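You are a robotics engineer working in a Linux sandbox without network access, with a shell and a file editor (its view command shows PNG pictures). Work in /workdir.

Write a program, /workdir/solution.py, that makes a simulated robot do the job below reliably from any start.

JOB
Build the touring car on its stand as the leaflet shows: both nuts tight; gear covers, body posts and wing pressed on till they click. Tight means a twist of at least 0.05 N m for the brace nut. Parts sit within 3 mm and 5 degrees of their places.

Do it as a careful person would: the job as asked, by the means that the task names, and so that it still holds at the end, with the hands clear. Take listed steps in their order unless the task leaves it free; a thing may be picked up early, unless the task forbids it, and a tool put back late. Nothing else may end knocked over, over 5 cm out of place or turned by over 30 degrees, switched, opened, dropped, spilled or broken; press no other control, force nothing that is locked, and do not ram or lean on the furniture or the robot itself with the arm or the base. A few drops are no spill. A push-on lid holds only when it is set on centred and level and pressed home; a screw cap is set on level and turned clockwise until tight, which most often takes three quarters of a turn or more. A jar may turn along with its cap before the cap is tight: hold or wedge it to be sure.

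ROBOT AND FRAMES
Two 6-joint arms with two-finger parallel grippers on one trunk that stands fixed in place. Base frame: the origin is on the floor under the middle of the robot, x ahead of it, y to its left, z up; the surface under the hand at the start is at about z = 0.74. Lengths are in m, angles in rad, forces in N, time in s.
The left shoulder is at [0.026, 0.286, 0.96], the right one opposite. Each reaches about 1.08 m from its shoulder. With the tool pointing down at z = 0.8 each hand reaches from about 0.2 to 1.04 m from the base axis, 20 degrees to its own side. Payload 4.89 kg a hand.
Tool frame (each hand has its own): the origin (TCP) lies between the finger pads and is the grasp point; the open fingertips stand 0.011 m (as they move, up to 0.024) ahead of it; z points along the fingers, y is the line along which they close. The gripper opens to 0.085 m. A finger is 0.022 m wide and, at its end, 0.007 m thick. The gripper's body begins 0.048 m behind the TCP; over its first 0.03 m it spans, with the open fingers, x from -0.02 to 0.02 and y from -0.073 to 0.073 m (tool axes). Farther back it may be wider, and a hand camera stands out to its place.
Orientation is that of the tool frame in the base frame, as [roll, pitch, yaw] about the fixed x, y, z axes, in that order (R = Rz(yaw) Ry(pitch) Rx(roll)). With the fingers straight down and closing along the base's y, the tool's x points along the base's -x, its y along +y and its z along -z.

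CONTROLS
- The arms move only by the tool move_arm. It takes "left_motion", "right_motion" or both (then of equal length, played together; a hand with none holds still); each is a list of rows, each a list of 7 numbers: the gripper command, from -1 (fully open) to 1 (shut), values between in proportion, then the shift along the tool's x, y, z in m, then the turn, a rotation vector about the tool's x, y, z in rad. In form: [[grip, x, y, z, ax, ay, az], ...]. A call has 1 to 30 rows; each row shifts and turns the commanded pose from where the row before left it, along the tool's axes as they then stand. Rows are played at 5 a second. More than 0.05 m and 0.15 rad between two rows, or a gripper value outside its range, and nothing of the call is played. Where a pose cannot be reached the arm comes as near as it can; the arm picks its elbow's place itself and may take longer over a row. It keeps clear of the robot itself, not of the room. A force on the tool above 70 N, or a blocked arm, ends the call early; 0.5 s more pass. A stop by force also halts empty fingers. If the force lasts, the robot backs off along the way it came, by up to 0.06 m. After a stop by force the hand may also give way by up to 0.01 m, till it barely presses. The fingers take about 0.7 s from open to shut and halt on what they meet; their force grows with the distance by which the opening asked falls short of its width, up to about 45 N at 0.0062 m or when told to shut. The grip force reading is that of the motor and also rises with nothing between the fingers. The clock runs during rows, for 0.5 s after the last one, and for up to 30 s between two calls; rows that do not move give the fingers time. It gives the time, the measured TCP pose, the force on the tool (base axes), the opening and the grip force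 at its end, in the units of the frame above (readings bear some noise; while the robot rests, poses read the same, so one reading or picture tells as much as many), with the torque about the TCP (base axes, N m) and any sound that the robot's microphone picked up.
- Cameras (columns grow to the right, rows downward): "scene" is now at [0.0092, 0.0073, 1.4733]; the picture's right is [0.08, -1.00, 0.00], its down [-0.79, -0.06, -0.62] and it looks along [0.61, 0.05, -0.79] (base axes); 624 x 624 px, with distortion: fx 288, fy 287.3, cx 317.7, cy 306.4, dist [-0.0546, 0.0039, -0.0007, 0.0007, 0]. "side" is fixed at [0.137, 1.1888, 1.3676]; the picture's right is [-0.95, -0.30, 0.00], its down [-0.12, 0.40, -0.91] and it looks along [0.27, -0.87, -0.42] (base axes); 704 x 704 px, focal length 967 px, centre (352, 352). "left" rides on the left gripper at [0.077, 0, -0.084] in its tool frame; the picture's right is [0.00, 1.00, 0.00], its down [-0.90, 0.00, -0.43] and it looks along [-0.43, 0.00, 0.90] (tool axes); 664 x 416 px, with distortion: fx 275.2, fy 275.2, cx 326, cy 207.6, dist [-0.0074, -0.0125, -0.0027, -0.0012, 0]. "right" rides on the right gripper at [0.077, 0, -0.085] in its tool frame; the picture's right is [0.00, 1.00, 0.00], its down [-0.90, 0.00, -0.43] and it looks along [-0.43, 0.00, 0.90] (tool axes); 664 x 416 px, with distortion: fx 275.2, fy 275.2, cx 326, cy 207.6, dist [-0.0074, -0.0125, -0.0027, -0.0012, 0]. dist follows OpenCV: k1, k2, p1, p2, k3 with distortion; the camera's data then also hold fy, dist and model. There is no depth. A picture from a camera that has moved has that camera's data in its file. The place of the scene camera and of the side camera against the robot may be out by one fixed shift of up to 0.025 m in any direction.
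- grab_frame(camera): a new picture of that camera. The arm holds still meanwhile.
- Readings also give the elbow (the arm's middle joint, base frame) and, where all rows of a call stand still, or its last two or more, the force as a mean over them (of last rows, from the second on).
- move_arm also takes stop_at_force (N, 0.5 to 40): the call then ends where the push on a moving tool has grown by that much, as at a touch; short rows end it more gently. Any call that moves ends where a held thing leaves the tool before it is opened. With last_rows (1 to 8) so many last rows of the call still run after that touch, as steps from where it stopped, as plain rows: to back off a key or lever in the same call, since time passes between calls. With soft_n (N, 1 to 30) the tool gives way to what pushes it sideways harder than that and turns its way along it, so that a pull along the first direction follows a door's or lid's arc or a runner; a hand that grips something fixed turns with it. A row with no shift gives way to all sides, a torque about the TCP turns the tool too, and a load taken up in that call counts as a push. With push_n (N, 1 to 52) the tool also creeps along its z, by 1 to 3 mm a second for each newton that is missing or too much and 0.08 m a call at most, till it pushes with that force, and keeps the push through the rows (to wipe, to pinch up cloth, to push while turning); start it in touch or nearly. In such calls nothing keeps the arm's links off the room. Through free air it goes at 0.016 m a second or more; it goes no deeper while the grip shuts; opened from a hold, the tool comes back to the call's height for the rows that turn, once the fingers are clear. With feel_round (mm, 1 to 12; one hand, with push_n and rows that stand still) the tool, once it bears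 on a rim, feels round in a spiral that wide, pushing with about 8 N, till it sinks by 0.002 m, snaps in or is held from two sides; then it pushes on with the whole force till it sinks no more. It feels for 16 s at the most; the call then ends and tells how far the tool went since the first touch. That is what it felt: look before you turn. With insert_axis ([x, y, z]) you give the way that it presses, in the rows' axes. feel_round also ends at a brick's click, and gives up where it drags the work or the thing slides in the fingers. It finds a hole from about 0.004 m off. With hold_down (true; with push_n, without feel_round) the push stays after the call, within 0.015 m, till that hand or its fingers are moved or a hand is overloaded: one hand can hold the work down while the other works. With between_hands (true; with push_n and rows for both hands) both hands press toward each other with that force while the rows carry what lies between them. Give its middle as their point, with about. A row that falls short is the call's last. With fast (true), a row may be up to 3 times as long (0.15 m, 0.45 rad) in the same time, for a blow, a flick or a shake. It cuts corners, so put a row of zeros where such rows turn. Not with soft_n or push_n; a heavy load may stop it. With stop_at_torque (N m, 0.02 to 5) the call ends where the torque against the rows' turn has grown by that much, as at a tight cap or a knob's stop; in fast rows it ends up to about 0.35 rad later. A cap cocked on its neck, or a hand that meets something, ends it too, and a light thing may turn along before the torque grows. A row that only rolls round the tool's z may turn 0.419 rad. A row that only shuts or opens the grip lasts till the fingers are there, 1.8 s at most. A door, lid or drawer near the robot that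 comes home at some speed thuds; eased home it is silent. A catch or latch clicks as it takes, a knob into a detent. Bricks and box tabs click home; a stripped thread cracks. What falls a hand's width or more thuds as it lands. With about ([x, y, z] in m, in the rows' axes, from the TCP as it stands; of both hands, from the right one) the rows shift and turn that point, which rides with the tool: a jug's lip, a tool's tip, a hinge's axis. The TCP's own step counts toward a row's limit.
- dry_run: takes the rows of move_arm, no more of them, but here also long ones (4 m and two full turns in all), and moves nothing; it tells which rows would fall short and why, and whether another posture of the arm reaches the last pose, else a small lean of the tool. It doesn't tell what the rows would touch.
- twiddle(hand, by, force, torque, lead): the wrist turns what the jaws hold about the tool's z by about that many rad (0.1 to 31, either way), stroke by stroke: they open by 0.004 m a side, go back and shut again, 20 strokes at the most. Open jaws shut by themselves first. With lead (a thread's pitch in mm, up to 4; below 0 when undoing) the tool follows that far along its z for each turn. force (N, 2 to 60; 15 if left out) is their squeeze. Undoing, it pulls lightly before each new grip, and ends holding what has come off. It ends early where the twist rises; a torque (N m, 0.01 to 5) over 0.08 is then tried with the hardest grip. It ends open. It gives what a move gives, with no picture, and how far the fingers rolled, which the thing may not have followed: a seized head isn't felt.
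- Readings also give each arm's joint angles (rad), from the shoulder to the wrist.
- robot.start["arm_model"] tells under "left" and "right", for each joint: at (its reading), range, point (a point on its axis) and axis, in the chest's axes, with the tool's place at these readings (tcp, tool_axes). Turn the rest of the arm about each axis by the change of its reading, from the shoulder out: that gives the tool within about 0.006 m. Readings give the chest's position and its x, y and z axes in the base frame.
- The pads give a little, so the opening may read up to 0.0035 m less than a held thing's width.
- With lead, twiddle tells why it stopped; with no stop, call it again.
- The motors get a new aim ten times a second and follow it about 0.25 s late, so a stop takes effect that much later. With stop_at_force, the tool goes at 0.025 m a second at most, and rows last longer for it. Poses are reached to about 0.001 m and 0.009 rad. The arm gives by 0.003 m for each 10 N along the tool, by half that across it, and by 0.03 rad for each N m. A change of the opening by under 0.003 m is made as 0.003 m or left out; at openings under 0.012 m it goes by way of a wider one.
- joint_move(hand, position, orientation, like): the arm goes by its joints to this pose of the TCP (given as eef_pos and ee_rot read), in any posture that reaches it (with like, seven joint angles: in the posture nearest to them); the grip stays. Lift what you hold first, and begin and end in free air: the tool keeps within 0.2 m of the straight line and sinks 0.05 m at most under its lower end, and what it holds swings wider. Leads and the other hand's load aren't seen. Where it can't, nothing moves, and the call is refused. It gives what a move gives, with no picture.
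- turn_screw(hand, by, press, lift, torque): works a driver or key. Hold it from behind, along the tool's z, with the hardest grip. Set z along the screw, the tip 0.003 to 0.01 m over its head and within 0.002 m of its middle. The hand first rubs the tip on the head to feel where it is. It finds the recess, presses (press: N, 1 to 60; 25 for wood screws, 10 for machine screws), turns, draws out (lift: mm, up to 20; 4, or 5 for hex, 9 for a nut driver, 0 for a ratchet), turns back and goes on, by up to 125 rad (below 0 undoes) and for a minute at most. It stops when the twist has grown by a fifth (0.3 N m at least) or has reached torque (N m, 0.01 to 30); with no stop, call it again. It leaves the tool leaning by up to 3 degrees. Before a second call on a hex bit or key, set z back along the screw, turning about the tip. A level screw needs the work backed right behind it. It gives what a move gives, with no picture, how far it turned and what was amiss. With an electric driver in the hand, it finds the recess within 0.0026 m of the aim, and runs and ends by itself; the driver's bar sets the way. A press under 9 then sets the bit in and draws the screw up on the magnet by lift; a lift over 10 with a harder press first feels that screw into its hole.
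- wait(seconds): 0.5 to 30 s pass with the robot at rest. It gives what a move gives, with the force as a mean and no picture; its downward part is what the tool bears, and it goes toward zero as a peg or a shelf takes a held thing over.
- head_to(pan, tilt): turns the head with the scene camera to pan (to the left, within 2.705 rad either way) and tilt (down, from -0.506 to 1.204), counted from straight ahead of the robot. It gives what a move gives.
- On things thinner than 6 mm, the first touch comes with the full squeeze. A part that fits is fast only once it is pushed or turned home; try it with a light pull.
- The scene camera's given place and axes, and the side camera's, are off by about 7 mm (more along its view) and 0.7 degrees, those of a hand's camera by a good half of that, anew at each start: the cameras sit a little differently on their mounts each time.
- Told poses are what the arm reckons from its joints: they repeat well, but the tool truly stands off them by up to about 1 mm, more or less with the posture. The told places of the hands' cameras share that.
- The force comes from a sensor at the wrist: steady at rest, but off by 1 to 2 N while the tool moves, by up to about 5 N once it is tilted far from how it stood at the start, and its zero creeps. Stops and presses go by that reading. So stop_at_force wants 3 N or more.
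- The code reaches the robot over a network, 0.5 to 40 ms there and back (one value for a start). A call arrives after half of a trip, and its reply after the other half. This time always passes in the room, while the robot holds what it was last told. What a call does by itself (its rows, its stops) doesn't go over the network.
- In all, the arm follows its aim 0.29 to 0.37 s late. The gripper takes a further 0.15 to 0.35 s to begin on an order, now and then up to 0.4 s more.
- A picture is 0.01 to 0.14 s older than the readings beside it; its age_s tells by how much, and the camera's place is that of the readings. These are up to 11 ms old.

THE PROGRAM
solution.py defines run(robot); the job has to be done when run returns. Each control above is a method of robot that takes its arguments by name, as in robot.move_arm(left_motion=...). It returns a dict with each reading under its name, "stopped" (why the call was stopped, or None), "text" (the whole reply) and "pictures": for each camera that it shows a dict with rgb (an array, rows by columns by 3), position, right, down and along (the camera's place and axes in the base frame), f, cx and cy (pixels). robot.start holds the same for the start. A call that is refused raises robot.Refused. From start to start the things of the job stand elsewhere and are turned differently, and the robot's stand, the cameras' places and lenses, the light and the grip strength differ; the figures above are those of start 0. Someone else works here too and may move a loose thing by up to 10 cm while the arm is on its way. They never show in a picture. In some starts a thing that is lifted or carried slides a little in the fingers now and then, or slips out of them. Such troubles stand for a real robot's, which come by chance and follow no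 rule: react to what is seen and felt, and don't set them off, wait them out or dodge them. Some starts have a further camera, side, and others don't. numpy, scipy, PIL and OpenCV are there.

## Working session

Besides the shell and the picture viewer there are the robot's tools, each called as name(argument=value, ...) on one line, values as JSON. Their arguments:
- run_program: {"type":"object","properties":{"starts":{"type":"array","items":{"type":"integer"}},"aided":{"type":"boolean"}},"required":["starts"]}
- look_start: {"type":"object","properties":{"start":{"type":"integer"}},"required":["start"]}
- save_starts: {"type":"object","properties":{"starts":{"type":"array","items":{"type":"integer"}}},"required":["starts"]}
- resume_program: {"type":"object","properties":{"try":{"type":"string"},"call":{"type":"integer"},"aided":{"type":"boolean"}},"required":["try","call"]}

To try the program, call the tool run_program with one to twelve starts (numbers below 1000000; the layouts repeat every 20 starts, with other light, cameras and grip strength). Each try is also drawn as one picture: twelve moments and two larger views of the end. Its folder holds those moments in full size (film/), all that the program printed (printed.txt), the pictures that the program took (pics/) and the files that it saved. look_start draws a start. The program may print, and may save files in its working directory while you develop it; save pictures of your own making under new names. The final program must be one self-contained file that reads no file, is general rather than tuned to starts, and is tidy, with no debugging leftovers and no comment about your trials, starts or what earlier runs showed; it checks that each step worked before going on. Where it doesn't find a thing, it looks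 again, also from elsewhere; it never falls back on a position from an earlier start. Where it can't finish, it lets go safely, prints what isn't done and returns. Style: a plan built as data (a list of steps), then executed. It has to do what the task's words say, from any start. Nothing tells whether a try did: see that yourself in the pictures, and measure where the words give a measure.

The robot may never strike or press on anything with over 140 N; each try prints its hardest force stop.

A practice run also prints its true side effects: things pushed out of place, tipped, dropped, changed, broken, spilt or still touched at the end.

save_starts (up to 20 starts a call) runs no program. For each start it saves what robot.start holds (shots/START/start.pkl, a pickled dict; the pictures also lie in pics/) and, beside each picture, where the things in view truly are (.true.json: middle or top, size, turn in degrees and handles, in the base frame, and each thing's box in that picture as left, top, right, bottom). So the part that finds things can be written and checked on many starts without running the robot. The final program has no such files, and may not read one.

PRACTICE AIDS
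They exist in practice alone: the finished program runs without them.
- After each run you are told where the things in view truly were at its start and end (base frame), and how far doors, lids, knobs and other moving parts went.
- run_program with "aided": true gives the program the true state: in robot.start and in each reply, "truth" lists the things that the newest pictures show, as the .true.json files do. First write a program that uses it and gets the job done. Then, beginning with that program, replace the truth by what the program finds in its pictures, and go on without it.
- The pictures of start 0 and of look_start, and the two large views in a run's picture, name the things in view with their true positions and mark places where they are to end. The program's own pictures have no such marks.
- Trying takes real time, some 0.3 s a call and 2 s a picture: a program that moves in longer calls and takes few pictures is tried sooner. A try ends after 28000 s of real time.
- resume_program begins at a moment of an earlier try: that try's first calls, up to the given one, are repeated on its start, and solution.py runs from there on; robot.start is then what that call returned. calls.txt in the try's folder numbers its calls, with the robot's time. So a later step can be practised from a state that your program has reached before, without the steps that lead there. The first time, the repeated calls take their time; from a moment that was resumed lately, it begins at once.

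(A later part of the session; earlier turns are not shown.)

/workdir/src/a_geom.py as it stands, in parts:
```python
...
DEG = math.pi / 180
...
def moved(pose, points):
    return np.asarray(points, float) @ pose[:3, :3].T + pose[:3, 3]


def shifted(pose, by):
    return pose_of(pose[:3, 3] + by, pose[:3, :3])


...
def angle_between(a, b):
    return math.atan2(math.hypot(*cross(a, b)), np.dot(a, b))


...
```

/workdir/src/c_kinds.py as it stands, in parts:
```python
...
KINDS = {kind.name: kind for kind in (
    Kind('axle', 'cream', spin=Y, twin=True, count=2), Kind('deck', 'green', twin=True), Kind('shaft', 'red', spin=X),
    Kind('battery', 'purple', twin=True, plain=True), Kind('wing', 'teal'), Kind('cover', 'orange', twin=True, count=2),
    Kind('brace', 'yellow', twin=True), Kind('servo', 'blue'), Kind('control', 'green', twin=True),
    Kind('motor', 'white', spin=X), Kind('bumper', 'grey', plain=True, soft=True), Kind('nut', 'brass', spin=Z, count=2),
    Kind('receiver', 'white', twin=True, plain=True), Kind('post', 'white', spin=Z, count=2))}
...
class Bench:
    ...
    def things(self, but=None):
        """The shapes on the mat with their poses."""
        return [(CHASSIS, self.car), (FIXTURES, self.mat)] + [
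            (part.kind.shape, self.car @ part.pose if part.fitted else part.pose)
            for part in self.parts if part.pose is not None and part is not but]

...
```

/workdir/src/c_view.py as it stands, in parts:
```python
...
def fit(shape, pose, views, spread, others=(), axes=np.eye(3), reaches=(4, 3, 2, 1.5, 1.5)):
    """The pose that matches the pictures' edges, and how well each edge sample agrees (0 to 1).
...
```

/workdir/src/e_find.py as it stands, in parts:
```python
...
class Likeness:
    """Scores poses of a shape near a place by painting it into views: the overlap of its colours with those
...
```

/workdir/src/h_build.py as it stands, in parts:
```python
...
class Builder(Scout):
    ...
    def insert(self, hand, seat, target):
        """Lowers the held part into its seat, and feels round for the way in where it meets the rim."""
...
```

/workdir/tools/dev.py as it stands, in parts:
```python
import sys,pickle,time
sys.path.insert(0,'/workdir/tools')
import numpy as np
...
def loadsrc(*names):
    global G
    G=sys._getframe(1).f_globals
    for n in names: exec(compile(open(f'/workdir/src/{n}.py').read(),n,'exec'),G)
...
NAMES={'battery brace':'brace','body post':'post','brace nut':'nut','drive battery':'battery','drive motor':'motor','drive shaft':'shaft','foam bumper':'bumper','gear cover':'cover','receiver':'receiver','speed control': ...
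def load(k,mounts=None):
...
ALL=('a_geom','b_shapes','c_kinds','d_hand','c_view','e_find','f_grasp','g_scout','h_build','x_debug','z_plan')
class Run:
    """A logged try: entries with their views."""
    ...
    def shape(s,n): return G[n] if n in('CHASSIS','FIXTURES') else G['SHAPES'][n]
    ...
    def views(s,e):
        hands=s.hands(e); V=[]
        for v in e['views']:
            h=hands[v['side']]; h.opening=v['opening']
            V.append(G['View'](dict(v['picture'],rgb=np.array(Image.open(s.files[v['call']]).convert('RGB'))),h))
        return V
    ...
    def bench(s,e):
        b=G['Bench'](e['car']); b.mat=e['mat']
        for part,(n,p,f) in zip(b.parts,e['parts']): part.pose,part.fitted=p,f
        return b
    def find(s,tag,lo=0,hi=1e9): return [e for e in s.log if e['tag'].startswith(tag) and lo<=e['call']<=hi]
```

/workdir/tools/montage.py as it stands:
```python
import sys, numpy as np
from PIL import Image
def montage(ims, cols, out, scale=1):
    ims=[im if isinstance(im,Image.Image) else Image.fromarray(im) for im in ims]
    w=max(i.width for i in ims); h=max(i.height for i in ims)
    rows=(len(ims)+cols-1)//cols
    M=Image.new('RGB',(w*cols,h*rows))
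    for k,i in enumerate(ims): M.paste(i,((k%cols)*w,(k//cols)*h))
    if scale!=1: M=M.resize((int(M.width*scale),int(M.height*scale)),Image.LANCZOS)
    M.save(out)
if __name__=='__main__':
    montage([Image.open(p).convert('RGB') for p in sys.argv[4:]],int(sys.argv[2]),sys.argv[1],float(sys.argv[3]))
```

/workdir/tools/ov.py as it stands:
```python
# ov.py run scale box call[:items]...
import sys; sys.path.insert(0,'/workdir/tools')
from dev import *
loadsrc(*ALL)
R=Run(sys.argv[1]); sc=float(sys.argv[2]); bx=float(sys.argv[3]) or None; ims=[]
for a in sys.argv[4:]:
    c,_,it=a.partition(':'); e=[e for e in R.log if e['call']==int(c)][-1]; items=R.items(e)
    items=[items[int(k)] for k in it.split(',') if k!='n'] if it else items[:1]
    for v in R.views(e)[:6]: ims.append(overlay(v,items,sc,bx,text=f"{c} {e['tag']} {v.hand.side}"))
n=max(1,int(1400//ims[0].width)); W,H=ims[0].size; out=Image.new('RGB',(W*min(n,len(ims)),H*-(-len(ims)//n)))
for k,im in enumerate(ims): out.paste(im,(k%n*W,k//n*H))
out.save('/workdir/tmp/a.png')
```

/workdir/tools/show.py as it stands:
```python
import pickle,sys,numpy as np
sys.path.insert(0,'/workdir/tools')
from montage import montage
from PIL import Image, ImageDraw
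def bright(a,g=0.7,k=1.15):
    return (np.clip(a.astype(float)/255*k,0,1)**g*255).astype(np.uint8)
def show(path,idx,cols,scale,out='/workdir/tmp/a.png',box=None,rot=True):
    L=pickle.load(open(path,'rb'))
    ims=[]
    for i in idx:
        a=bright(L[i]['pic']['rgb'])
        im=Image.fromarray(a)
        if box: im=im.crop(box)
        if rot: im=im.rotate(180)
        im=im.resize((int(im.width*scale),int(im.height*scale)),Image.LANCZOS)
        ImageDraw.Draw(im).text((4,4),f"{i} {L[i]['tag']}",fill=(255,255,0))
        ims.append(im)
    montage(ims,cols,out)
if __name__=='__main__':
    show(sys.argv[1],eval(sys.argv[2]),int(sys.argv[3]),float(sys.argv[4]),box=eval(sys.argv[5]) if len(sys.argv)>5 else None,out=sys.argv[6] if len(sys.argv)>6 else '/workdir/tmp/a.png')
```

```bash
cd /workdir && cat > tmp/sl2.py <<'E'
# slide hypothesis scores on logged load views
import sys,glob; sys.path.insert(0,'/workdir/tools')
from dev import *
loadsrc(*ALL)
out=[]
for d in sorted(glob.glob(f'runs/019*'))[int(sys.argv[1])::2]:
    R=Run(d.split('/')[1])
    for e in R.find('load'):
        name=e['tag'].split()[1]; kind=KINDS[name]; pose,taken=e['items'][0][1],e['items'][1][1]
        if name=='bumper': continue
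        tool=e['hands'][e['views'][0]['side']]['pose']; c=moved(taken,kind.shape.middle)
        T=[t for t in R.truth.get(e['call'],[]) if NAMES.get(t['name'])==name]
        err=np.full(3,np.nan); tilt=np.nan
        if T:
            t=min(T,key=lambda t:np.linalg.norm(np.array(t['centre'])*1000-c)); err=tool[:3,:3].T@(np.array(t['centre'])*1000-c); tilt=t['tilt']-angle_between(taken[:3,2],Z)/DEG
            if np.linalg.norm(err)>60: err=np.full(3,np.nan)
        view=R.views(e)[0]; things=R.bench(e).things()
        L=Likeness(kind.shape,kind.key,[view],[],c,grain=0.5)
        res=[]
        for s in (-3.3,0,3.3,6.6):
            p,w=fit(kind.shape,shifted(taken,s*tool[:3,2]),[view],(0.5,0.1,0.3,1e-3,0.002,1e-3),things,tool[:3,:3])
            res.append((*(tool[:3,:3].T@(moved(p,kind.shape.middle)-c)),w.mean(),len(w),L(p)))
        out.append((d[-3:],e['call'],name,err,tilt,np.array(res)))
pickle.dump(out,open(f'tmp/sl2_{sys.argv[1]}.pkl','wb'))
E
export OMP_NUM_THREADS=1; (python tmp/sl2.py 0 & python tmp/sl2.py 1; wait); cat > tmp/sl3.py <<'E'
import pickle,numpy as np
np.set_printoptions(precision=2,suppress=True,linewidth=200)
O=sum((pickle.load(open(f'tmp/sl2_{k}.pkl','rb')) for k in (0,1)),[])
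for name in sorted({o[2] for o in O}):
    A=[o for o in O if o[2]==name]
    d=np.array([o[5][2,3]-o[5][1,3] for o in A]); dl=np.array([o[5][2,5]-o[5][1,5] for o in A]); z=np.array([o[3][2] for o in A])
    calm=~(z>1.9)
    print(name,len(A),'calm d',np.percentile(d[calm],[0,50,90,100]),'dl',np.percentile(dl[calm],[0,50,90,100]))
    for o,a,b in zip(A,d,dl):
        if o[3][2]>1.9 or a>-0.02: print('     ',o[0],o[1],'err',o[3],'tilt %.0f'%o[4],'w',o[5][:,3],'L',o[5][:,5],'x',o[5][1:3,0],'z',o[5][1:3,2])
E
python tmp/sl3.py
```

```text
axle 46 calm d [-0.12 -0.05 -0.01  0.04] dl [-0.06  0.01  0.02  0.02]
      214 419 err [0.75 0.54 0.44] tilt 6 w [0.14 0.17 0.15 0.17] L [0.63 0.66 0.67 0.65] x [ 0.27 -0.55] z [0.02 3.28]
      214 454 err [ 1.5  -0.35 -1.1 ] tilt 11 w [0.25 0.32 0.3  0.22] L [0.65 0.7  0.71 0.65] x [-0.03  0.15] z [0.71 2.34]
      208 340 err [ 0.14  0.56 -0.43] tilt 3 w [0.11 0.15 0.14 0.09] L [0.63 0.65 0.67 0.6 ] x [-0.37 -1.24] z [0.01 3.13]
      208 372 err [-0.39  0.08 -1.89] tilt 4 w [0.32 0.32 0.3  0.23] L [0.68 0.71 0.72 0.65] x [-0.07 -0.69] z [-0.35  2.42]
      211 391 err [ 1.22  0.01 -0.15] tilt 2 w [0.18 0.25 0.25 0.22] L [0.61 0.69 0.71 0.7 ] x [ 0.34 -0.55] z [0.54 3.07]
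      211 394 err [0.86 0.62 0.17] tilt 2 w [0.2  0.24 0.25 0.26] L [0.62 0.7  0.72 0.7 ] x [ 0.35 -0.47] z [0.56 2.84]
      215 410 err [-0.1   1.87 -1.84] tilt 4 w [0.18 0.17 0.22 0.18] L [0.65 0.65 0.65 0.61] x [-0.27 -1.4 ] z [-0.17  3.31]
      218 433 err [ 0.13  0.36 -0.03] tilt 3 w [0.27 0.3  0.29 0.22] L [0.67 0.7  0.71 0.65] x [-0.22 -0.61] z [-0.01  2.76]
battery 29 calm d [-0.3  -0.15 -0.01  0.13] dl [-0.03 -0.    0.01  0.02]
      202 70 err [1.35 0.37 2.86] tilt -0 w [0.15 0.4  0.47 0.43] L [0.81 0.86 0.9  0.9 ] x [0.34 0.19] z [0.05 3.46]
      202 73 err [ 0.92 -0.36  3.35] tilt 1 w [0.12 0.2  0.41 0.32] L [0.8  0.85 0.89 0.89] x [0.74 0.19] z [0.23 3.49]
      202 78 err [ 0.44 -0.27  3.97] tilt -0 w [0.16 0.35 0.46 0.32] L [0.81 0.84 0.87 0.86] x [0.97 0.2 ] z [0.21 3.34]
      202 83 err [ 0.99 -0.34  3.16] tilt 0 w [0.09 0.26 0.4  0.34] L [0.8  0.86 0.89 0.89] x [0.66 0.01] z [0.13 3.41]
      202 92 err [ 0.13 -0.    3.65] tilt 1 w [0.14 0.14 0.54 0.34] L [0.81 0.86 0.9  0.9 ] x [0.28 0.33] z [0.16 3.51]
      210 73 err [ 0.23  0.14 -0.67] tilt -0 w [0.28 0.27 0.33 0.19] L [0.84 0.88 0.87 0.84] x [ 0.22 -1.18] z [0.09 3.26]
      212 70 err [-0.43  0.16 -0.23] tilt -0 w [0.32 0.52 0.52 0.15] L [0.85 0.88 0.89 0.86] x [-0.11 -1.21] z [0.22 3.03]
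      211 72 err [-0.21  0.4  -0.41] tilt 0 w [0.37 0.33 0.32 0.31] L [0.86 0.88 0.88 0.86] x [-0.28 -1.43] z [-0.09  3.06]
      218 68 err [-0.64  1.27 -0.05] tilt -3 w [0.25 0.22 0.35 0.15] L [0.85 0.88 0.89 0.86] x [-0.14 -1.17] z [0.13 3.2 ]
brace 22 calm d [-0.32 -0.12 -0.01  0.01] dl [-0.    0.    0.01  0.01]
      210 101 err [ 0.46 -0.4   0.12] tilt -0 w [0.28 0.28 0.29 0.26] L [0.68 0.69 0.69 0.68] x [ 0.24 -0.31] z [-0.14  3.38]
      211 133 err [-0.17 -0.49  0.13] tilt -2 w [0.15 0.26 0.25 0.28] L [0.7  0.72 0.72 0.73] x [-0.22 -0.21] z [0.1  3.39]
      211 136 err [0.52 0.02 0.34] tilt 2 w [0.16 0.18 0.18 0.24] L [0.65 0.66 0.67 0.67] x [-0.36 -0.6 ] z [-0.    3.27]
control 24 calm d [-0.15 -0.09 -0.05 -0.03] dl [-0.09  0.02  0.03  0.03]
cover 72 calm d [-0.44 -0.23 -0.05  0.29] dl [-0.03 -0.01  0.02  0.04]
      202 649 err [-0.07  0.36  3.64] tilt -0 w [0.19 0.3  0.45 0.23] L [0.77 0.88 0.91 0.88] x [ 1.15 -0.21] z [0.26 3.23]
      210 562 err [-0.5   0.53  2.23] tilt 1 w [0.13 0.49 0.63 0.29] L [0.83 0.92 0.94 0.91] x [ 0.92 -0.32] z [0.39 2.93]
      210 567 err [-0.5   0.47  2.34] tilt 0 w [0.16 0.45 0.7  0.33] L [0.83 0.91 0.94 0.91] x [ 0.76 -0.52] z [0.27 3.01]
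      210 572 err [-0.06 -0.08  2.03] tilt 0 w [0.32 0.44 0.68 0.29] L [0.81 0.91 0.94 0.91] x [ 0.94 -0.3 ] z [0.36 2.95]
      214 648 err [-1.36 -0.09  2.53] tilt 180 w [0.35 0.44 0.65 0.35] L [0.63 0.68 0.71 0.66] x [ 0.67 -0.74] z [0.2  3.16]
      214 653 err [-1.57 -0.45  3.42] tilt 178 w [0.3  0.38 0.68 0.32] L [0.62 0.67 0.69 0.65] x [ 0.6  -0.81] z [0.15 3.08]
      214 658 err [-0.84  0.18  3.23] tilt 178 w [0.39 0.43 0.72 0.41] L [0.66 0.72 0.74 0.71] x [ 0.92 -0.49] z [0.26 3.15]
      214 667 err [-1.07  0.32  2.73] tilt 179 w [0.37 0.31 0.68 0.4 ] L [0.66 0.69 0.73 0.69] x [-0.51 -0.77] z [0.11 3.29]
      214 690 err [2.27 0.14 0.97] tilt 0 w [0.25 0.32 0.43 0.35] L [0.64 0.69 0.73 0.72] x [-0.07 -0.26] z [0.5  3.27]
      214 693 err [2.66 0.06 4.37] tilt 2 w [0.29 0.3  0.42 0.52] L [0.58 0.65 0.68 0.74] x [1.12 0.07] z [0.5  3.48]
      214 717 err [-2.26  0.47  2.09] tilt -1 w [0.28 0.47 0.56 0.2 ] L [0.84 0.89 0.92 0.89] x [-0.37 -1.5 ] z [0.08 3.23]
      214 720 err [-1.06  0.75  2.97] tilt 0 w [0.38 0.52 0.57 0.32] L [0.86 0.9  0.93 0.89] x [-0.25 -1.37] z [0.05 3.08]
      214 725 err [-0.49  0.57  2.71] tilt -0 w [0.29 0.44 0.42 0.18] L [0.86 0.9  0.93 0.88] x [-0.33 -1.46] z [-0.09  3.04]
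      214 730 err [-0.18  1.09  1.79] tilt 4 w [0.29 0.46 0.56 0.19] L [0.87 0.91 0.94 0.87] x [ 0.08 -1.  ] z [0.07 2.91]
      208 473 err [0.71 0.43 0.95] tilt -0 w [0.15 0.42 0.67 0.47] L [0.84 0.91 0.93 0.93] x [ 0.75 -0.44] z [0.36 3.02]
      208 478 err [0.25 0.46 1.65] tilt 1 w [0.2  0.38 0.68 0.47] L [0.83 0.91 0.93 0.94] x [ 0.97 -0.24] z [0.31 3.14]
      208 483 err [0.04 0.82 1.15] tilt -0 w [0.16 0.42 0.6  0.49] L [0.83 0.91 0.93 0.93] x [ 0.89 -0.32] z [0.36 3.08]
deck 36 calm d [-0.64 -0.18 -0.08 -0.02] dl [-0.03 -0.01 -0.01  0.01]
      202 729 err [-0.09 -0.06  2.12] tilt -0 w [0.21 0.43 0.29 0.14] L [0.59 0.61 0.59 0.57] x [ 0.1  -0.15] z [0.12 3.13]
      202 734 err [-0.46  0.37  2.13] tilt 0 w [0.26 0.34 0.22 0.19] L [0.59 0.62 0.6  0.58] x [ 0.26 -0.12] z [0.09 3.14]
      214 856 err [-0.72 -0.01  2.94] tilt -1 w [0.24 0.41 0.36 0.15] L [0.58 0.62 0.62 0.6 ] x [ 0.68 -0.26] z [0.25 3.11]
      214 861 err [-0.57  0.49  2.54] tilt 1 w [0.13 0.29 0.41 0.17] L [0.58 0.63 0.62 0.61] x [0.19 0.  ] z [0.2  3.18]
      214 866 err [-0.73  0.05  2.34] tilt 1 w [0.15 0.39 0.42 0.16] L [0.59 0.63 0.62 0.6 ] x [ 0.21 -0.41] z [0.21 3.06]
      215 678 err [-0.28  0.17  1.92] tilt -0 w [0.36 0.46 0.31 0.18] L [0.61 0.63 0.63 0.61] x [ 0.29 -0.25] z [0.07 3.17]
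      218 584 err [ 0.24 -0.44 -0.08] tilt 1 w [0.27 0.22 0.21 0.23] L [0.62 0.64 0.61 0.6 ] x [-0.12 -0.  ] z [-0.07  3.33]
motor 29 calm d [-0.25 -0.08  0.02  0.03] dl [-0.07  0.01  0.03  0.03]
      210 347 err [ 0.67  0.01 -0.49] tilt 9 w [0.21 0.39 0.39 0.19] L [0.72 0.75 0.77 0.65] x [ 0.11 -1.35] z [0.18 2.95]
      210 350 err [ 0.79 -0.69  3.82] tilt 10 w [0.14 0.37 0.35 0.45] L [0.62 0.73 0.76 0.79] x [1.91 0.4 ] z [0.69 3.39]
      210 355 err [ 0.77 -0.14  3.8 ] tilt 11 w [0.12 0.38 0.41 0.44] L [0.6  0.71 0.74 0.76] x [1.78 0.26] z [0.59 3.64]
      210 360 err [0.62 0.09 3.98] tilt 9 w [0.15 0.24 0.39 0.43] L [0.58 0.63 0.69 0.72] x [-0.44  0.5 ] z [0.02 3.6 ]
      210 372 err [-0.03  0.18  3.6 ] tilt 11 w [0.12 0.13 0.35 0.44] L [0.61 0.67 0.71 0.72] x [0.46 0.38] z [0.25 3.59]
      210 398 err [0.34 0.5  0.2 ] tilt 11 w [0.27 0.51 0.53 0.3 ] L [0.63 0.64 0.63 0.57] x [-0.06 -1.52] z [0.03 2.79]
      208 306 err [ 0.6   0.64 -1.01] tilt 8 w [0.18 0.37 0.38 0.23] L [0.8  0.86 0.89 0.78] x [ 0.33 -1.53] z [0.28 2.96]
      208 309 err [ 0.83  0.61 -1.71] tilt 8 w [0.28 0.46 0.48 0.25] L [0.75 0.79 0.81 0.75] x [ 0.19 -1.2 ] z [0.09 2.97]
      211 358 err [ 1.49  0.4  -0.66] tilt 8 w [0.41 0.41 0.42 0.22] L [0.72 0.75 0.76 0.66] x [ 0.06 -1.42] z [-0.27  3.18]
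      213 421 err [1.05 0.67 0.49] tilt 9 w [0.16 0.33 0.36 0.23] L [0.78 0.82 0.81 0.73] x [ 0.3  -0.69] z [0.39 3.1 ]
      213 424 err [ 1.11 -0.08 -0.01] tilt 9 w [0.41 0.35 0.36 0.24] L [0.65 0.67 0.68 0.6 ] x [ 0.14 -1.37] z [-0.19  3.16]
      218 373 err [ 1.83  1.23 -0.21] tilt 9 w [0.32 0.41 0.41 0.21] L [0.7  0.72 0.74 0.67] x [-0.01 -1.68] z [-0.18  3.19]
nut 52 calm d [-0.54 -0.29 -0.02  0.04] dl [-0.17 -0.06  0.03  0.04]
      202 268 err [-0.09 -0.79  0.6 ] tilt 1 w [0.37 0.49 0.53 0.17] L [0.79 0.83 0.86 0.61] x [-0.09 -2.05] z [0.04 2.69]
      205 170 err [0.34 0.37 1.15] tilt -0 w [0.36 0.47 0.45 0.24] L [0.79 0.82 0.85 0.63] x [ 0.1  -1.79] z [0.07 2.77]
      210 132 err [ 0.03  0.07 -0.71] tilt -0 w [0.25 0.49 0.51 0.18] L [0.78 0.82 0.86 0.63] x [-0.02 -2.  ] z [0.08 2.72]
      217 172 err [-0.26  1.02 -1.04] tilt -0 w [0.29 0.58 0.56 0.23] L [0.8  0.84 0.88 0.63] x [ 0.05 -1.85] z [0.07 2.77]
      213 255 err [0.8  0.31 0.63] tilt -0 w [0.32 0.54 0.58 0.24] L [0.79 0.82 0.85 0.61] x [ 0.46 -1.38] z [0.17 2.93]
      213 258 err [1.25 0.14 0.43] tilt 1 w [0.15 0.44 0.47 0.22] L [0.56 0.63 0.65 0.6 ] x [ 0.33 -1.44] z [0.13 2.93]
post 87 calm d [-0.36 -0.13 -0.01  0.16] dl [-0.13 -0.    0.02  0.06]
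      202 803 err [-0.2  -0.25 -0.57] tilt 1 w [0.31 0.28 0.44 0.13] L [0.19 0.17 0.16 0.1 ] x [-0.03 -2.08] z [0.06 2.76]
      205 578 err [0.16 0.68 0.1 ] tilt -0 w [0.41 0.59 0.57 0.18] L [0.24 0.22 0.19 0.13] x [-0.41 -2.06] z [0.02 2.87]
      210 652 err [ 0.66 -0.24 -1.03] tilt 2 w [0.28 0.42 0.43 0.13] L [0.31 0.29 0.27 0.2 ] x [-0.16 -1.67] z [-0.04  2.85]
      212 602 err [0.1  0.27 0.97] tilt -1 w [0.25 0.42 0.42 0.08] L [0.49 0.51 0.52 0.52] x [-0.  -1.5] z [-0.04  2.98]
      212 605 err [ 1.26  0.04 -0.13] tilt 1 w [0.25 0.35 0.42 0.19] L [0.18 0.18 0.15 0.11] x [-0.28 -1.4 ] z [-0.1   2.97]
      212 722 err [nan nan nan] tilt -0 w [0.3  0.48 0.52 0.28] L [0.66 0.77 0.81 0.69] x [ 0.04 -1.52] z [-0.01  2.95]
      214 926 err [0.21 0.43 0.55] tilt -0 w [0.33 0.5  0.56 0.21] L [0.44 0.47 0.48 0.48] x [-0.15 -1.6 ] z [0.05 2.87]
      214 929 err [-0.76 -0.32  0.04] tilt -0 w [0.34 0.54 0.54 0.24] L [0.26 0.24 0.21 0.15] x [-0.36 -1.75] z [0.05 2.94]
      211 667 err [nan nan nan] tilt -90 w [0.35 0.49 0.47 0.16] L [0.38 0.39 0.4  0.4 ] x [-0.51 -2.07] z [-0.2   2.75]
      211 671 err [nan nan nan] tilt -0 w [0.45 0.51 0.57 0.1 ] L [0.34 0.35 0.34 0.27] x [-0.76 -2.3 ] z [-0.17  2.74]
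      213 741 err [nan nan nan] tilt -0 w [0.4  0.47 0.47 0.24] L [0.22 0.22 0.21 0.16] x [-0.33 -1.23] z [-0.08  3.03]
      218 645 err [-0.2   0.13 -0.49] tilt 1 w [0.18 0.23 0.23 0.15] L [0.13 0.13 0.13 0.13] x [-0.08 -0.55] z [-0.06  3.14]
receiver 28 calm d [-0.53 -0.16  0.04  0.06] dl [-0.07  0.    0.02  0.03]
      210 314 err [ 0.14 -0.58 -1.17] tilt -0 w [0.4  0.53 0.53 0.09] L [0.77 0.85 0.88 0.76] x [-0.07 -1.73] z [-0.08  2.9 ]
      212 294 err [ 0.97 -0.54 -0.14] tilt 1 w [0.35 0.45 0.52 0.15] L [0.84 0.87 0.85 0.76] x [-0.17 -1.46] z [-0.03  2.94]
      212 298 err [0.86 0.17 0.36] tilt 1 w [0.17 0.44 0.48 0.17] L [0.31 0.31 0.3  0.28] x [ 0.86 -0.6 ] z [0.22 3.18]
      213 358 err [-1.19 -0.15 -1.06] tilt -0 w [0.37 0.55 0.59 0.23] L [0.74 0.82 0.83 0.77] x [-0.04 -1.52] z [0.01 3.  ]
      213 362 err [ 0.35 -0.33 -0.83] tilt -0 w [0.31 0.41 0.45 0.18] L [0.77 0.84 0.86 0.74] x [-0.12 -1.6 ] z [0.09 2.95]
      218 310 err [-0.14  0.64 -1.26] tilt -0 w [0.28 0.51 0.51 0.23] L [0.6  0.66 0.67 0.65] x [ 0.05 -1.39] z [-0.01  2.94]
servo 34 calm d [-0.2  -0.08 -0.    0.03] dl [-0.11 -0.01  0.    0.01]
      202 371 err [ 0.62 -0.26  1.79] tilt 1 w [0.13 0.21 0.24 0.13] L [0.67 0.81 0.83 0.74] x [ 1.18 -0.4 ] z [0.31 3.14]
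      205 241 err [0.65 0.92 0.36] tilt 2 w [0.23 0.31 0.31 0.24] L [0.72 0.82 0.81 0.68] x [ 0.15 -1.07] z [-0.02  2.96]
      210 244 err [0.03 0.01 3.18] tilt 2 w [0.2  0.17 0.24 0.2 ] L [0.64 0.76 0.83 0.8 ] x [0.29 0.09] z [0.08 3.34]
      210 249 err [0.56 0.08 3.23] tilt 2 w [0.19 0.15 0.22 0.15] L [0.65 0.77 0.82 0.76] x [0.3  0.66] z [0.06 3.38]
      210 254 err [ 0.36 -0.25  3.  ] tilt 0 w [0.18 0.13 0.21 0.15] L [0.65 0.77 0.83 0.81] x [0.24 0.14] z [0.04 3.28]
      210 263 err [-0.02 -0.3   2.89] tilt 1 w [0.12 0.25 0.31 0.13] L [0.69 0.82 0.84 0.76] x [ 1.35 -0.29] z [0.35 3.17]
      214 251 err [0.34 1.2  4.87] tilt -1 w [0.29 0.29 0.37 0.37] L [0.53 0.65 0.71 0.73] x [0.26 0.4 ] z [-0.    3.42]
      214 254 err [ 0.33 -0.43  3.69] tilt 3 w [0.27 0.28 0.39 0.26] L [0.54 0.67 0.74 0.74] x [0.42 0.36] z [0.06 3.39]
      214 259 err [-0.1  -1.61  3.08] tilt -0 w [0.34 0.46 0.43 0.33] L [0.59 0.71 0.73 0.71] x [ 0.96 -0.57] z [0.25 3.11]
      214 264 err [ 0.76 -1.59  3.53] tilt 1 w [0.31 0.35 0.42 0.4 ] L [0.55 0.64 0.73 0.73] x [-0.01  0.16] z [0.01 3.28]
      214 273 err [ 0.   -0.93  3.22] tilt 0 w [0.41 0.47 0.42 0.33] L [0.61 0.74 0.76 0.74] x [ 0.91 -0.49] z [0.2 3.1]
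      213 329 err [ 0.37 -0.53 -0.79] tilt 2 w [0.27 0.3  0.3  0.29] L [0.72 0.8  0.79 0.7 ] x [ 0.25 -0.64] z [0.   3.07]
      215 280 err [0.92 1.11 2.92] tilt 1 w [0.22 0.11 0.25 0.2 ] L [0.59 0.69 0.78 0.8 ] x [0.32 0.42] z [0.08 3.39]
      215 285 err [1.32 0.87 2.85] tilt 1 w [0.25 0.16 0.28 0.13] L [0.6  0.7  0.72 0.66] x [ 0.44 -0.21] z [0.11 3.21]
      215 290 err [1.64 0.33 2.88] tilt -0 w [0.21 0.15 0.23 0.14] L [0.6  0.7  0.78 0.73] x [ 0.18 -0.18] z [0.04 3.2 ]
      218 279 err [ 1.99  0.75 -0.47] tilt 1 w [0.22 0.29 0.29 0.23] L [0.7  0.74 0.71 0.59] x [ 0.07 -0.55] z [-0.04  3.2 ]
shaft 26 calm d [-0.05  0.02  0.06  0.23] dl [0.   0.02 0.02 0.03]
      202 578 err [ 0.91 -0.02  1.26] tilt 15 w [0.3  0.37 0.38 0.42] L [0.62 0.64 0.66 0.66] x [ 0.05 -0.09] z [0.02 3.28]
      202 581 err [ 1.76 -0.96  0.64] tilt 15 w [0.31 0.39 0.41 0.4 ] L [0.62 0.63 0.63 0.62] x [0.4  0.19] z [0.16 3.33]
      205 392 err [0.2  0.07 0.48] tilt 15 w [0.38 0.49 0.53 0.43] L [0.69 0.71 0.73 0.72] x [-0.48 -0.71] z [0.16 3.37]
      205 395 err [-0.05  0.4   0.4 ] tilt 15 w [0.43 0.43 0.48 0.4 ] L [0.68 0.7  0.71 0.7 ] x [-0.44 -0.78] z [-0.03  3.23]
      210 496 err [ 0.38 -0.2   0.45] tilt 15 w [0.28 0.3  0.32 0.37] L [0.62 0.63 0.65 0.66] x [-0.63 -0.25] z [0.01 3.22]
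      212 457 err [-0.43  0.46  0.59] tilt 15 w [0.39 0.46 0.44 0.39] L [0.61 0.63 0.65 0.65] x [-0.74 -0.61] z [-0.04  3.04]
      212 460 err [-0.73 -0.25  1.03] tilt 16 w [0.42 0.43 0.45 0.42] L [0.64 0.65 0.66 0.65] x [-0.66 -0.89] z [-0.01  3.16]
      214 513 err [ 0.47 -0.5  -0.58] tilt 13 w [0.44 0.57 0.72 0.68] L [0.66 0.67 0.69 0.7 ] x [-0.04 -0.01] z [-0.01  3.25]
      214 516 err [-0.54  0.15  0.11] tilt 15 w [0.38 0.59 0.82 0.83] L [0.65 0.66 0.7  0.71] x [-0.09 -0.07] z [0.08 3.3 ]
      214 540 err [-0.09 -0.11  0.49] tilt 12 w [0.52 0.66 0.71 0.7 ] L [0.57 0.58 0.59 0.6 ] x [-0.09 -0.18] z [0.05 3.29]
      214 543 err [0.33 0.35 0.26] tilt 16 w [0.43 0.53 0.56 0.54] L [0.57 0.58 0.59 0.6 ] x [0.32 0.17] z [0.03 3.29]
      217 405 err [-0.75 -0.07 -0.19] tilt 15 w [0.36 0.31 0.37 0.37] L [0.68 0.71 0.73 0.74] x [-0.07 -0.46] z [0.1  3.32]
      217 408 err [-0.62  0.51 -0.37] tilt 15 w [0.29 0.35 0.36 0.32] L [0.66 0.68 0.69 0.69] x [-0.26 -0.58] z [0.02 3.24]
      217 434 err [-0.36 -0.04  0.62] tilt 11 w [0.38 0.35 0.4  0.49] L [0.7  0.72 0.74 0.74] x [-0.02 -0.25] z [0.06 3.37]
      217 437 err [-0.15 -0.35  0.38] tilt 10 w [0.43 0.41 0.46 0.52] L [0.71 0.73 0.74 0.74] x [-0.34 -0.54] z [0.08 3.34]
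      208 405 err [-0.19 -0.57 -0.99] tilt 18 w [0.41 0.45 0.44 0.42] L [0.65 0.67 0.69 0.69] x [-0.12 -0.4 ] z [-0.06  3.15]
      208 408 err [ 0.09 -0.1  -1.24] tilt 17 w [0.34 0.38 0.36 0.34] L [0.61 0.63 0.65 0.65] x [-0.13 -0.5 ] z [-0.03  3.19]
      211 458 err [ 0.45 -0.37  0.29] tilt 15 w [0.54 0.58 0.63 0.64] L [0.58 0.59 0.61 0.62] x [0.14 0.03] z [0.02 3.31]
      211 461 err [ 0.58 -0.61  0.44] tilt 14 w [0.54 0.59 0.6  0.56] L [0.58 0.59 0.6  0.61] x [-0.07 -0.06] z [0.02 3.29]
      213 521 err [-0.2  -0.49  0.5 ] tilt 16 w [0.33 0.38 0.4  0.43] L [0.62 0.65 0.66 0.67] x [-0.65 -0.73] z [-0.01  3.28]
      213 524 err [0.07 0.5  0.91] tilt 16 w [0.31 0.4  0.4  0.35] L [0.63 0.64 0.65 0.66] x [-0.3  -0.61] z [0.05 3.23]
      215 511 err [0.01 0.1  0.95] tilt 15 w [0.35 0.39 0.43 0.47] L [0.6  0.62 0.65 0.65] x [-0.18 -0.4 ] z [0.01 3.31]
      215 514 err [-0.33 -0.17  0.9 ] tilt 16 w [0.3  0.34 0.32 0.35] L [0.59 0.61 0.63 0.64] x [-0.64 -0.48] z [0.   3.34]
      218 466 err [-0.03  0.09 -0.15] tilt 15 w [0.39 0.45 0.47 0.39] L [0.65 0.68 0.7  0.7 ] x [-0.19 -0.48] z [0.1  3.12]
wing 72 calm d [-0.51 -0.14  0.04  0.16] dl [-0.02  0.    0.01  0.02]
      202 971 err [nan nan nan] tilt nan w [0.24 0.32 0.36 0.27] L [0.79 0.84 0.84 0.83] x [-0.38 -1.24] z [0.3  2.85]
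      202 1073 err [nan nan nan] tilt nan w [0.49 0.23 0.26 0.05] L [0.41 0.41 0.41 0.4 ] x [-0.55  0.31] z [-0.19  3.41]
      202 1118 err [nan nan nan] tilt nan w [0.38 0.41 0.43 0.29] L [0.88 0.92 0.92 0.91] x [-0.  -1.1] z [0.16 2.83]
      202 1121 err [nan nan nan] tilt nan w [0.34 0.35 0.41 0.31] L [0.83 0.86 0.86 0.85] x [-0.01 -0.91] z [0.15 2.48]
      202 1153 err [nan nan nan] tilt nan w [0.33 0.38 0.41 0.3 ] L [0.89 0.92 0.92 0.91] x [ 0.34 -0.89] z [-0.27  2.73]
      202 1156 err [nan nan nan] tilt nan w [0.34 0.34 0.38 0.19] L [0.83 0.87 0.86 0.85] x [ 0.05 -1.18] z [0.16 3.44]
      214 1224 err [nan nan nan] tilt nan w [0.5  0.28 0.28 0.16] L [0.41 0.41 0.41 0.4 ] x [-0.65  0.54] z [-0.18  3.5 ]
      214 1333 err [nan nan nan] tilt nan w [0.18 0.33 0.49 0.26] L [0.41 0.43 0.43 0.43] x [ 0.04 -1.7 ] z [-0.05  2.76]
      214 1365 err [nan nan nan] tilt nan w [0.19 0.34 0.43 0.21] L [0.38 0.39 0.39 0.38] x [-0.23 -1.87] z [-0.13  2.69]
      214 1451 err [nan nan nan] tilt nan w [0.27 0.41 0.42 0.15] L [0.86 0.91 0.91 0.87] x [-0.29 -1.49] z [-0.13  3.21]
      214 1491 err [nan nan nan] tilt nan w [0.33 0.45 0.48 0.24] L [0.84 0.91 0.9  0.88] x [ 0.16 -1.09] z [0.04 3.38]
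      213 817 err [nan nan nan] tilt nan w [0.37 0.35 0.38 0.34] L [0.87 0.9  0.91 0.92] x [ 0.09 -0.13] z [-0.07  3.47]
      218 757 err [nan nan nan] tilt nan w [0.43 0.41 0.53 0.35] L [0.87 0.9  0.91 0.91] x [0.25 0.04] z [-0.27  3.07]
      218 760 err [nan nan nan] tilt nan w [0.41 0.38 0.4  0.33] L [0.89 0.92 0.93 0.92] x [0.29 0.04] z [-0.24  3.16]
      218 933 err [nan nan nan] tilt nan w [0.35 0.36 0.4  0.27] L [0.88 0.91 0.91 0.91] x [-0.09 -1.05] z [0.17 2.67]
      218 936 err [nan nan nan] tilt nan w [0.3  0.36 0.35 0.12] L [0.84 0.88 0.87 0.82] x [-0.01 -1.05] z [-0.03  3.04]
      218 1007 err [nan nan nan] tilt nan w [0.33 0.29 0.36 0.24] L [0.91 0.91 0.91 0.91] x [ 0.36 -0.73] z [-0.39  2.4 ]
      218 1010 err [nan nan nan] tilt nan w [0.33 0.31 0.32 0.28] L [0.87 0.88 0.87 0.87] x [ 0.36 -0.5 ] z [-0.27  2.53]
      218 1084 err [nan nan nan] tilt nan w [0.29 0.23 0.29 0.22] L [0.86 0.86 0.86 0.84] x [ 0.39 -0.85] z [-0.02  2.51]
      218 1118 err [nan nan nan] tilt nan w [0.36 0.39 0.38 0.09] L [0.88 0.91 0.91 0.84] x [-0.15 -1.22] z [-0.27  2.35]
      218 1121 err [nan nan nan] tilt nan w [0.34 0.4  0.39 0.31] L [0.84 0.87 0.87 0.86] x [ 0.14 -0.9 ] z [-0.36  2.57]
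```

```bash
cd /workdir && for k in 202 214 218; do echo == $k; awk '/wing \(152/{f=1} f' runs/019_start$k/notes.txt | grep -v -E "before grasp|  car |wing \(152" | cut -c1-130 | head -42; done
```

```text
== 202
 928  2128   located wing 0.72 ([403.9 -160.8 9.4] 2 164) (0.78 0.00)
 928  2128   move right seat c3.1 w30+12/8 tip[6.0 -22.0 22.0] lean 2/0 pull 0
 936  2149     gripped 30.0 of 30 off [0.2 -0.2 0.0] [-0.2 0.0 0.2] [-0.7 0.5 0.1]
 939  2152     load ([-0.0 0.2 -0.0] -0.01) 0.46 203
 940  2157     right (heard: thud stopped in row 23 (right hand): the held thing left the tool; the commanded pose is now the meas
 940  2157 !! Trying again: the wing slipped out of the fingers.
 950  2180   found wing 0.62 ([261.2 -95.6 17.1] 90 56) 0
 957  2192   located wing 0.67 ([261.1 -95.5 17.4] 92 79) (0.36 0.03)
 957  2192   move right aside c7.4 w19+12/10 tip[-7.7 0.0 2.6] lean 47/45 pull 0
 965  2209     gripped 18.8 of 18.6 off [-0.0 0.2 0.3] [-0.1 -0.2 -0.1] [-0.8 0.2 0.1]
 968  2212     load ([-0.2 0.0 -0.0] 0.00) 0.39 343
 971  2221     load ([-0.3 0.2 0.0] -0.00) 0.29 342
 975  2228     laid ([0.0 -206.5 23.0] 0 -1)
 985  2250   located wing 0.71 ([16.1 -207.4 9.9] 62 2) (18.2 1.08)
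 993  2268   located wing 0.68 ([16.0 -207.2 10.2] 62 2) (0.37 0.00)
 993  2268   move left aside c7.4 w19+12/10 tip[-7.7 0.0 2.6] lean 17/45 pull 0
1002  2285     gripped 18.8 of 18.6 off [0.0 -0.0 0.3] [-0.2 0.1 -0.1] [-0.2 0.8 -0.9]
1005  2288     load ([-1.2 -0.0 -0.0] 0.00) 0.50 40
1008  2296     load ([-0.2 -0.0 -0.0] 0.01) 0.34 41
1012  2304     laid ([1.1 -205.5 23.0] 0 -1)
1021  2321   located wing 0.69 ([15.2 -206.1 10.5] 61 5) (16.1 1.07)
1029  2334   located wing 0.68 ([14.8 -205.5 10.5] 62 6) (0.67 0.01)
1029  2334   move left aside c7.4 w19+12/10 tip[-7.7 0.0 2.6] lean 17/45 pull 0
1036  2349     left (stopped in row 7 (left hand): the force on the tool changed by as much as was asked; the commanded pose now l
1036  2349 !! Trying again: the fingers met something at the wing.
1045  2364   located wing 0.71 ([15.1 -206.2 10.2] 62 6) (0.80 0.01)
1045  2364   move left aside c7.4 w19+12/10 tip[-7.7 0.0 2.6] lean 18/45 pull 0
1052  2382     left (stopped in row 6 (left hand): the force on the tool changed by as much as was asked; the commanded pose now l
1052  2382 !! Trying again: the fingers met something at the wing.
1061  2398   located wing 0.71 ([14.8 -205.9 9.7] 61 4) (0.63 0.03)
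1061  2398   move left aside c7.4 w19+12/10 tip[-7.7 0.0 2.6] lean 16/45 pull 0
1070  2417     gripped 18.8 of 18.6 off [-0.5 0.6 -0.3] [0.2 0.0 0.0] [0.2 -0.1 -1.1]
1073  2420     load ([-0.7 -0.0 -0.0] -0.00) 0.23 40
1076  2428     load ([-1.1 -0.0 -0.0] 0.01) 0.33 40
1081  2437     laid ([0.9 -205.6 24.9] 0 -1)
1090  2453   located wing 0.69 ([13.0 -206.8 10.5] 62 5) (14.5 1.08)
1090  2453   move left aside c7.4 w19+12/10 tip[-7.7 0.0 2.6] lean 17/45 pull 0
1097  2469     left (stopped in row 6 (left hand): the force on the tool changed by as much as was asked; the commanded pose now l
1097  2469 !! Trying again: the fingers met something at the wing.
1106  2483   located wing 0.71 ([12.8 -206.7 10.1] 62 5) (0.46 0.00)
1106  2483   move left aside c7.4 w19+12/10 tip[-7.7 0.0 2.6] lean 17/45 pull 0
1115  2504     gripped 18.8 of 18.6 off [-0.4 0.1 0.4] [-0.0 0.0 -0.0] [-0.2 0.7 -1.3]
== 214
1095  2532   located wing 0.75 ([422.0 -102.7 10.4] 3 -93) (1.05 0.06)
1095  2532   move right seat c3.1 w30+12/8 tip[6.0 22.0 22.0] lean 3/0 pull 0
1104  2551     gripped 29.9 of 30 off [-0.5 0.1 -0.3] [-0.1 0.2 -0.2] [-1.1 -0.9 1.0]
1107  2554     load ([-0.2 -0.1 -0.0] -0.02) 0.64 201
1110  2561     load ([0.1 0.1 0.0] -0.00) 0.41 190
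1112  2563     down 11.7 off [-0.0 -0.2 0.1] [0.6 0.7] [-0.9 -1.2 1.0]
1113  2571     feel 3 5 [-2.9 -2.4 -18.0] [-0.9 -2.4 4.6] ( [-0.0024, -0.0013, -0.0102]  it sank and bears again, or is held from 
1113  2571     felt -5.83 off [1.3 1.2 -2.3] [5.1 -3.6]
1122  2585     seated (([-0.3 -0.1 1.3] 0.93 0.18 0.04) ([3.6 1.2 5.6] 0.99 0.18 0.05) ([3.3 5.1 5.3] 0.27 0.18 0.05))
1122  2585 !! Trying again: the wing is not in its seat.
1131  2606   found wing 0.68 ([202.1 43.3 16.3] 90 -141) 0
1138  2621   located wing 0.71 ([201.9 42.9 17.4] 92 -152) (1.18 0.03)
1138  2621   move right aside c7.4 w19+12/10 tip[-7.7 0.0 2.6] lean 47/45 pull 0
1147  2637     gripped 18.7 of 18.6 off [-0.3 -0.5 0.3] [0.1 0.1 0.2] [0.7 -1.2 2.3]
1150  2640     load ([-0.3 -0.0 -0.0] 0.01) 0.51 41
1154  2653     load ([-0.7 -0.0 -0.0] 0.01) 0.56 41
1159  2661     laid ([-14.0 -220.1 24.7] 0 -1)
1168  2676   located wing 0.65 ([0.3 -222.1 11.0] 56 12) (16.2 0.98)
1176  2691   located wing 0.68 ([-0.9 -222.4 10.6] 61 12) (1.27 0.09)
1176  2691   move right aside c7.4 w19+12/10 tip[-7.7 0.0 2.6] lean 16/45 pull 0
1185  2707     gripped 18.7 of 18.6 off [0.5 0.0 0.1] [-0.0 -0.2 -0.1] [-0.3 -1.1 1.1]
1188  2710     load ([-0.6 0.0 -0.0] 0.00) 0.39 41
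1191  2718     load ([-0.7 -0.0 -0.0] 0.00) 0.54 41
1195  2725     laid ([-14.1 -219.8 23.5] 0 -1)
1204  2740   located wing 0.69 ([1.0 -221.6 10.5] 59 11) (17.2 1.04)
1212  2755   located wing 0.68 ([1.2 -221.6 10.8] 59 11) (0.32 0.00)
1212  2755   move right aside c7.4 w19+12/10 tip[-7.7 0.0 2.6] lean 15/45 pull 0
1221  2772     gripped 18.7 of 18.6 off [0.9 0.7 -0.9] [0.2 0.2 -0.2] [0.3 -0.7 1.1]
1224  2775     load ([-0.7 -0.0 -0.0] 0.00) 0.26 41
1227  2783     load ([-0.2 -0.0 -0.0] -0.00) 0.29 41
1231  2790     laid ([-13.9 -220.3 23.3] 0 -1)
1240  2805   located wing 0.71 ([-0.7 -222.6 11.3] 63 9) (15.1 1.10)
1248  2820   located wing 0.72 ([-0.8 -222.4 11.0] 63 9) (0.37 0.00)
1248  2820   move right aside c7.4 w19+12/10 tip[-7.7 0.0 2.6] lean 19/45 pull 0
1257  2836     gripped 18.7 of 18.6 off [0.0 0.4 -0.3] [-0.3 -0.1 0.1] [0.0 -1.4 1.3]
1260  2839     load ([-0.7 0.0 -0.0] 0.01) 0.51 41
1263  2847     load ([-1.2 0.0 -0.0] 0.01) 0.47 43
1268  2855     laid ([-13.9 -220.0 25.5] 0 -1)
1277  2870   located wing 0.71 ([-0.6 -221.6 10.4] 65 14) (15.7 1.15)
1285  2885   located wing 0.71 ([-0.6 -221.9 11.3] 63 13) (0.91 0.04)
1285  2885   move right aside c7.4 w19+12/10 tip[-7.7 0.0 2.6] lean 18/45 pull 0
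1294  2902     gripped 18.7 of 18.6 off [0.3 0.1 0.2] [0.0 -0.1 0.2] [-0.0 -1.0 2.0]
== 218
 745  1799   located wing 0.80 ([231.4 -127.6 17.9] 4 90) (0.52 0.02)
 745  1799   move right seat c3.1 w30+12/8 tip[6.0 22.0 22.0] lean 4/0 pull 0
 754  1819     gripped 30.0 of 30 off [-0.7 -0.4 -0.6] [0.1 0.3 -0.2] [0.1 -0.4 0.7]
 757  1821     load ([0.2 -0.2 -0.0] -0.01) 0.38 191
 760  1828     load ([0.3 -0.1 -0.0] -0.02) 0.35 192
 762  1830     down 11.5 off [-0.2 -0.2 0.0] [-0.9 -0.2] [0.4 0.0 0.7]
 763  1835     feel 3 5 [0.9 1.0 -9.4] [-0.3 0.3 3.5] ( [0.0007, 0.0003, -0.0081]  it sank and bears again, or is held from two si
 763  1835     felt 2.48 off [-0.3 0.9 0.6] [-2.2 -0.1]
 765  1836     load ([0.5 -0.3 -0.0] -0.01) 0.60 190
 767  1838     down 11.4 off [-0.2 -0.1 -0.1] [-1.2 -0.3] [0.4 0.6 0.8]
 768  1842     feel 4 5 [0.2 0.2 -7.9] [-0.1 0.8 3.1] ( [0.0, 0.0004, -0.0073]  it sank and bears again, or is held from two side)
 768  1842     felt 3.63 off [-0.3 0.4 0.6] [-1.6 -0.4]
 770  1844     load ([0.2 -0.2 -0.0] -0.01) 0.63 192
 772  1846     down 12.6 off [-0.5 0.1 0.3] [-0.6 -0.2] [0.9 0.5 0.8]
 773  1850     feel 5 5 [0.8 0.1 -8.7] [-0.1 0.6 3.2] ( [0.0005, -0.0003, -0.0081]  it sank and bears again, or is held from two s
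 773  1850     felt 4.28 off [-0.9 0.9 0.4] [-1.1 -0.1]
 774  1851 !! Trying again: the wing does not go into its seat.
 779  1862     load ([0.6 -0.2 -0.0] -0.01) 0.62 191
 784  1870     laid ([-0.2 -206.3 19.2] 0 0)
 794  1891   located wing 0.70 ([19.8 -204.7 11.7] 60 6) (21.1 1.04)
 802  1904   located wing 0.70 ([19.1 -204.6 11.5] 62 8) (0.67 0.04)
 802  1904   move left aside c7.4 w19+12/10 tip[-7.7 0.0 2.6] lean 17/45 pull 0
 811  1922     gripped 18.8 of 18.6 off [0.2 -0.2 -0.1] [-0.2 -0.0 -0.0] [0.7 -0.5 2.2]
 814  1924     load ([-0.9 0.0 -0.0] 0.01) 0.61 40
 817  1933     load ([-0.2 -0.0 -0.0] 0.00) 0.40 40
 822  1942     laid ([1.5 -206.5 24.9] 0 0)
 831  1958   located wing 0.71 ([13.4 -206.0 11.9] 62 5) (13.6 1.07)
 831  1958   move left aside c7.4 w19+12/10 tip[-7.7 0.0 2.6] lean 17/45 pull 0
 840  1976     gripped 18.8 of 18.6 off [0.4 1.1 1.1] [0.1 -0.1 0.2] [1.5 -0.5 1.7]
 843  1979     load ([-0.8 -0.0 -0.0] 0.01) 0.36 42
 846  1988     load ([-0.6 -0.0 -0.0] 0.00) 0.43 41
 851  1996     laid ([-0.0 -206.0 24.1] 0 0)
 860  2013   located wing 0.71 ([15.4 -206.3 11.8] 61 5) (16.8 1.06)
 868  2026   located wing 0.71 ([15.1 -206.2 11.5] 62 6) (0.47 0.02)
 868  2026   move left aside c7.4 w19+12/10 tip[-7.7 0.0 2.6] lean 17/45 pull 0
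 877  2043     gripped 18.8 of 18.6 off [0.3 0.3 0.6] [0.2 -0.2 0.2] [1.1 -0.6 1.9]
 880  2046     load ([-1.0 -0.0 -0.0] 0.01) 0.32 40
 883  2055     load ([-0.8 0.0 -0.0] 0.00) 0.35 41
 888  2063     laid ([0.1 -205.9 25.0] 0 0)
 897  2080   located wing 0.72 ([14.0 -206.1 11.8] 61 5) (15.5 1.07)
 905  2093   located wing 0.71 ([13.9 -205.7 11.2] 62 6) (0.68 0.02)
 905  2093   move left aside c7.4 w19+12/10 tip[-7.7 0.0 2.6] lean 18/45 pull 0
```

```bash
cd /workdir && OMP_NUM_THREADS=1 python tools/ov.py 019_start202 4 80 957 993 1029:n,0 && OMP_NUM_THREADS=1 python - <<'E'
import sys; sys.path.insert(0,'/workdir/tools')
from dev import *
loadsrc(*ALL)
for k in KINDS.values(): print(k.name,k.mass_point,[np.round(u,2).tolist() for u in k.ups])
E
```

```text
axle [-0.  0. -0.] [[0.0, 0.0, 1.0], [-0.0, 1.0, -0.0], [0.0, -1.0, 0.0]]
deck [0.   0.   2.66] [[0.0, 0.0, 1.0], [-0.0, 0.86, -0.51], [-0.0, -0.0, -1.0]]
shaft [31.33 -0.    0.  ] [[0.0, 0.0, 1.0], [1.0, -0.0, -0.0], [-1.0, -0.0, 0.0]]
battery [0.   0.   6.83] [[0.0, 0.0, 1.0], [-0.0, 1.0, -0.0], [-1.0, 0.0, 0.0], [0.0, 0.0, -1.0]]
wing [ 4.83  0.   23.64] [[0.0, 0.0, 1.0], [-0.0, 1.0, 0.0], [1.0, -0.0, 0.0], [0.0, 0.42, 0.91], [-1.0, -0.0, -0.0], [0.22, -0.0, -0.98], [0.0, -1.0, 0.0], [-0.0, -0.42, 0.91], [-0.77, 0.0, 0.64]]
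cover [0.  0.  8.4] [[0.0, 0.0, 1.0], [1.0, -0.0, -0.0], [-0.0, 1.0, -0.0], [0.0, 0.0, -1.0]]
brace [0.   0.   3.66] [[0.0, 0.0, 1.0], [-0.0, 0.94, -0.35], [-0.0, -0.0, -1.0]]
servo [-0.12 -0.42 14.19] [[0.0, 0.0, 1.0], [0.0, -0.24, -0.97], [-1.0, 0.0, 0.0], [0.97, -0.0, 0.24], [0.47, 0.88, -0.0], [0.0, 1.0, 0.0], [-0.0, -1.0, 0.0]]
control [ 0.   -0.    8.39] [[0.0, 0.0, 1.0], [0.0, 0.0, -1.0], [-0.0, 1.0, -0.0], [-1.0, 0.0, 0.0]]
motor [ 1.49 -0.   -0.  ] [[0.0, 0.0, 1.0], [1.0, 0.0, -0.0], [-1.0, -0.0, 0.0]]
bumper [-0.76  0.    8.  ] [[0.0, 0.0, 1.0], [-1.0, 0.0, 0.0], [0.99, -0.13, -0.0], [0.99, 0.13, 0.0], [0.0, 0.0, -1.0]]
nut [-0.   -0.    7.32] [[0.0, 0.0, 1.0], [-0.7, 0.09, 0.71], [0.99, 0.13, 0.0], [0.0, 0.0, -1.0]]
receiver [0.   0.   5.83] [[0.0, 0.0, 1.0], [-0.0, 1.0, -0.0], [-1.0, 0.0, 0.0], [0.0, 0.0, -1.0]]
post [-0.   0.  14.4] [[0.0, 0.0, 1.0], [0.61, 0.79, -0.0], [-0.0, 0.0, -1.0]]
```

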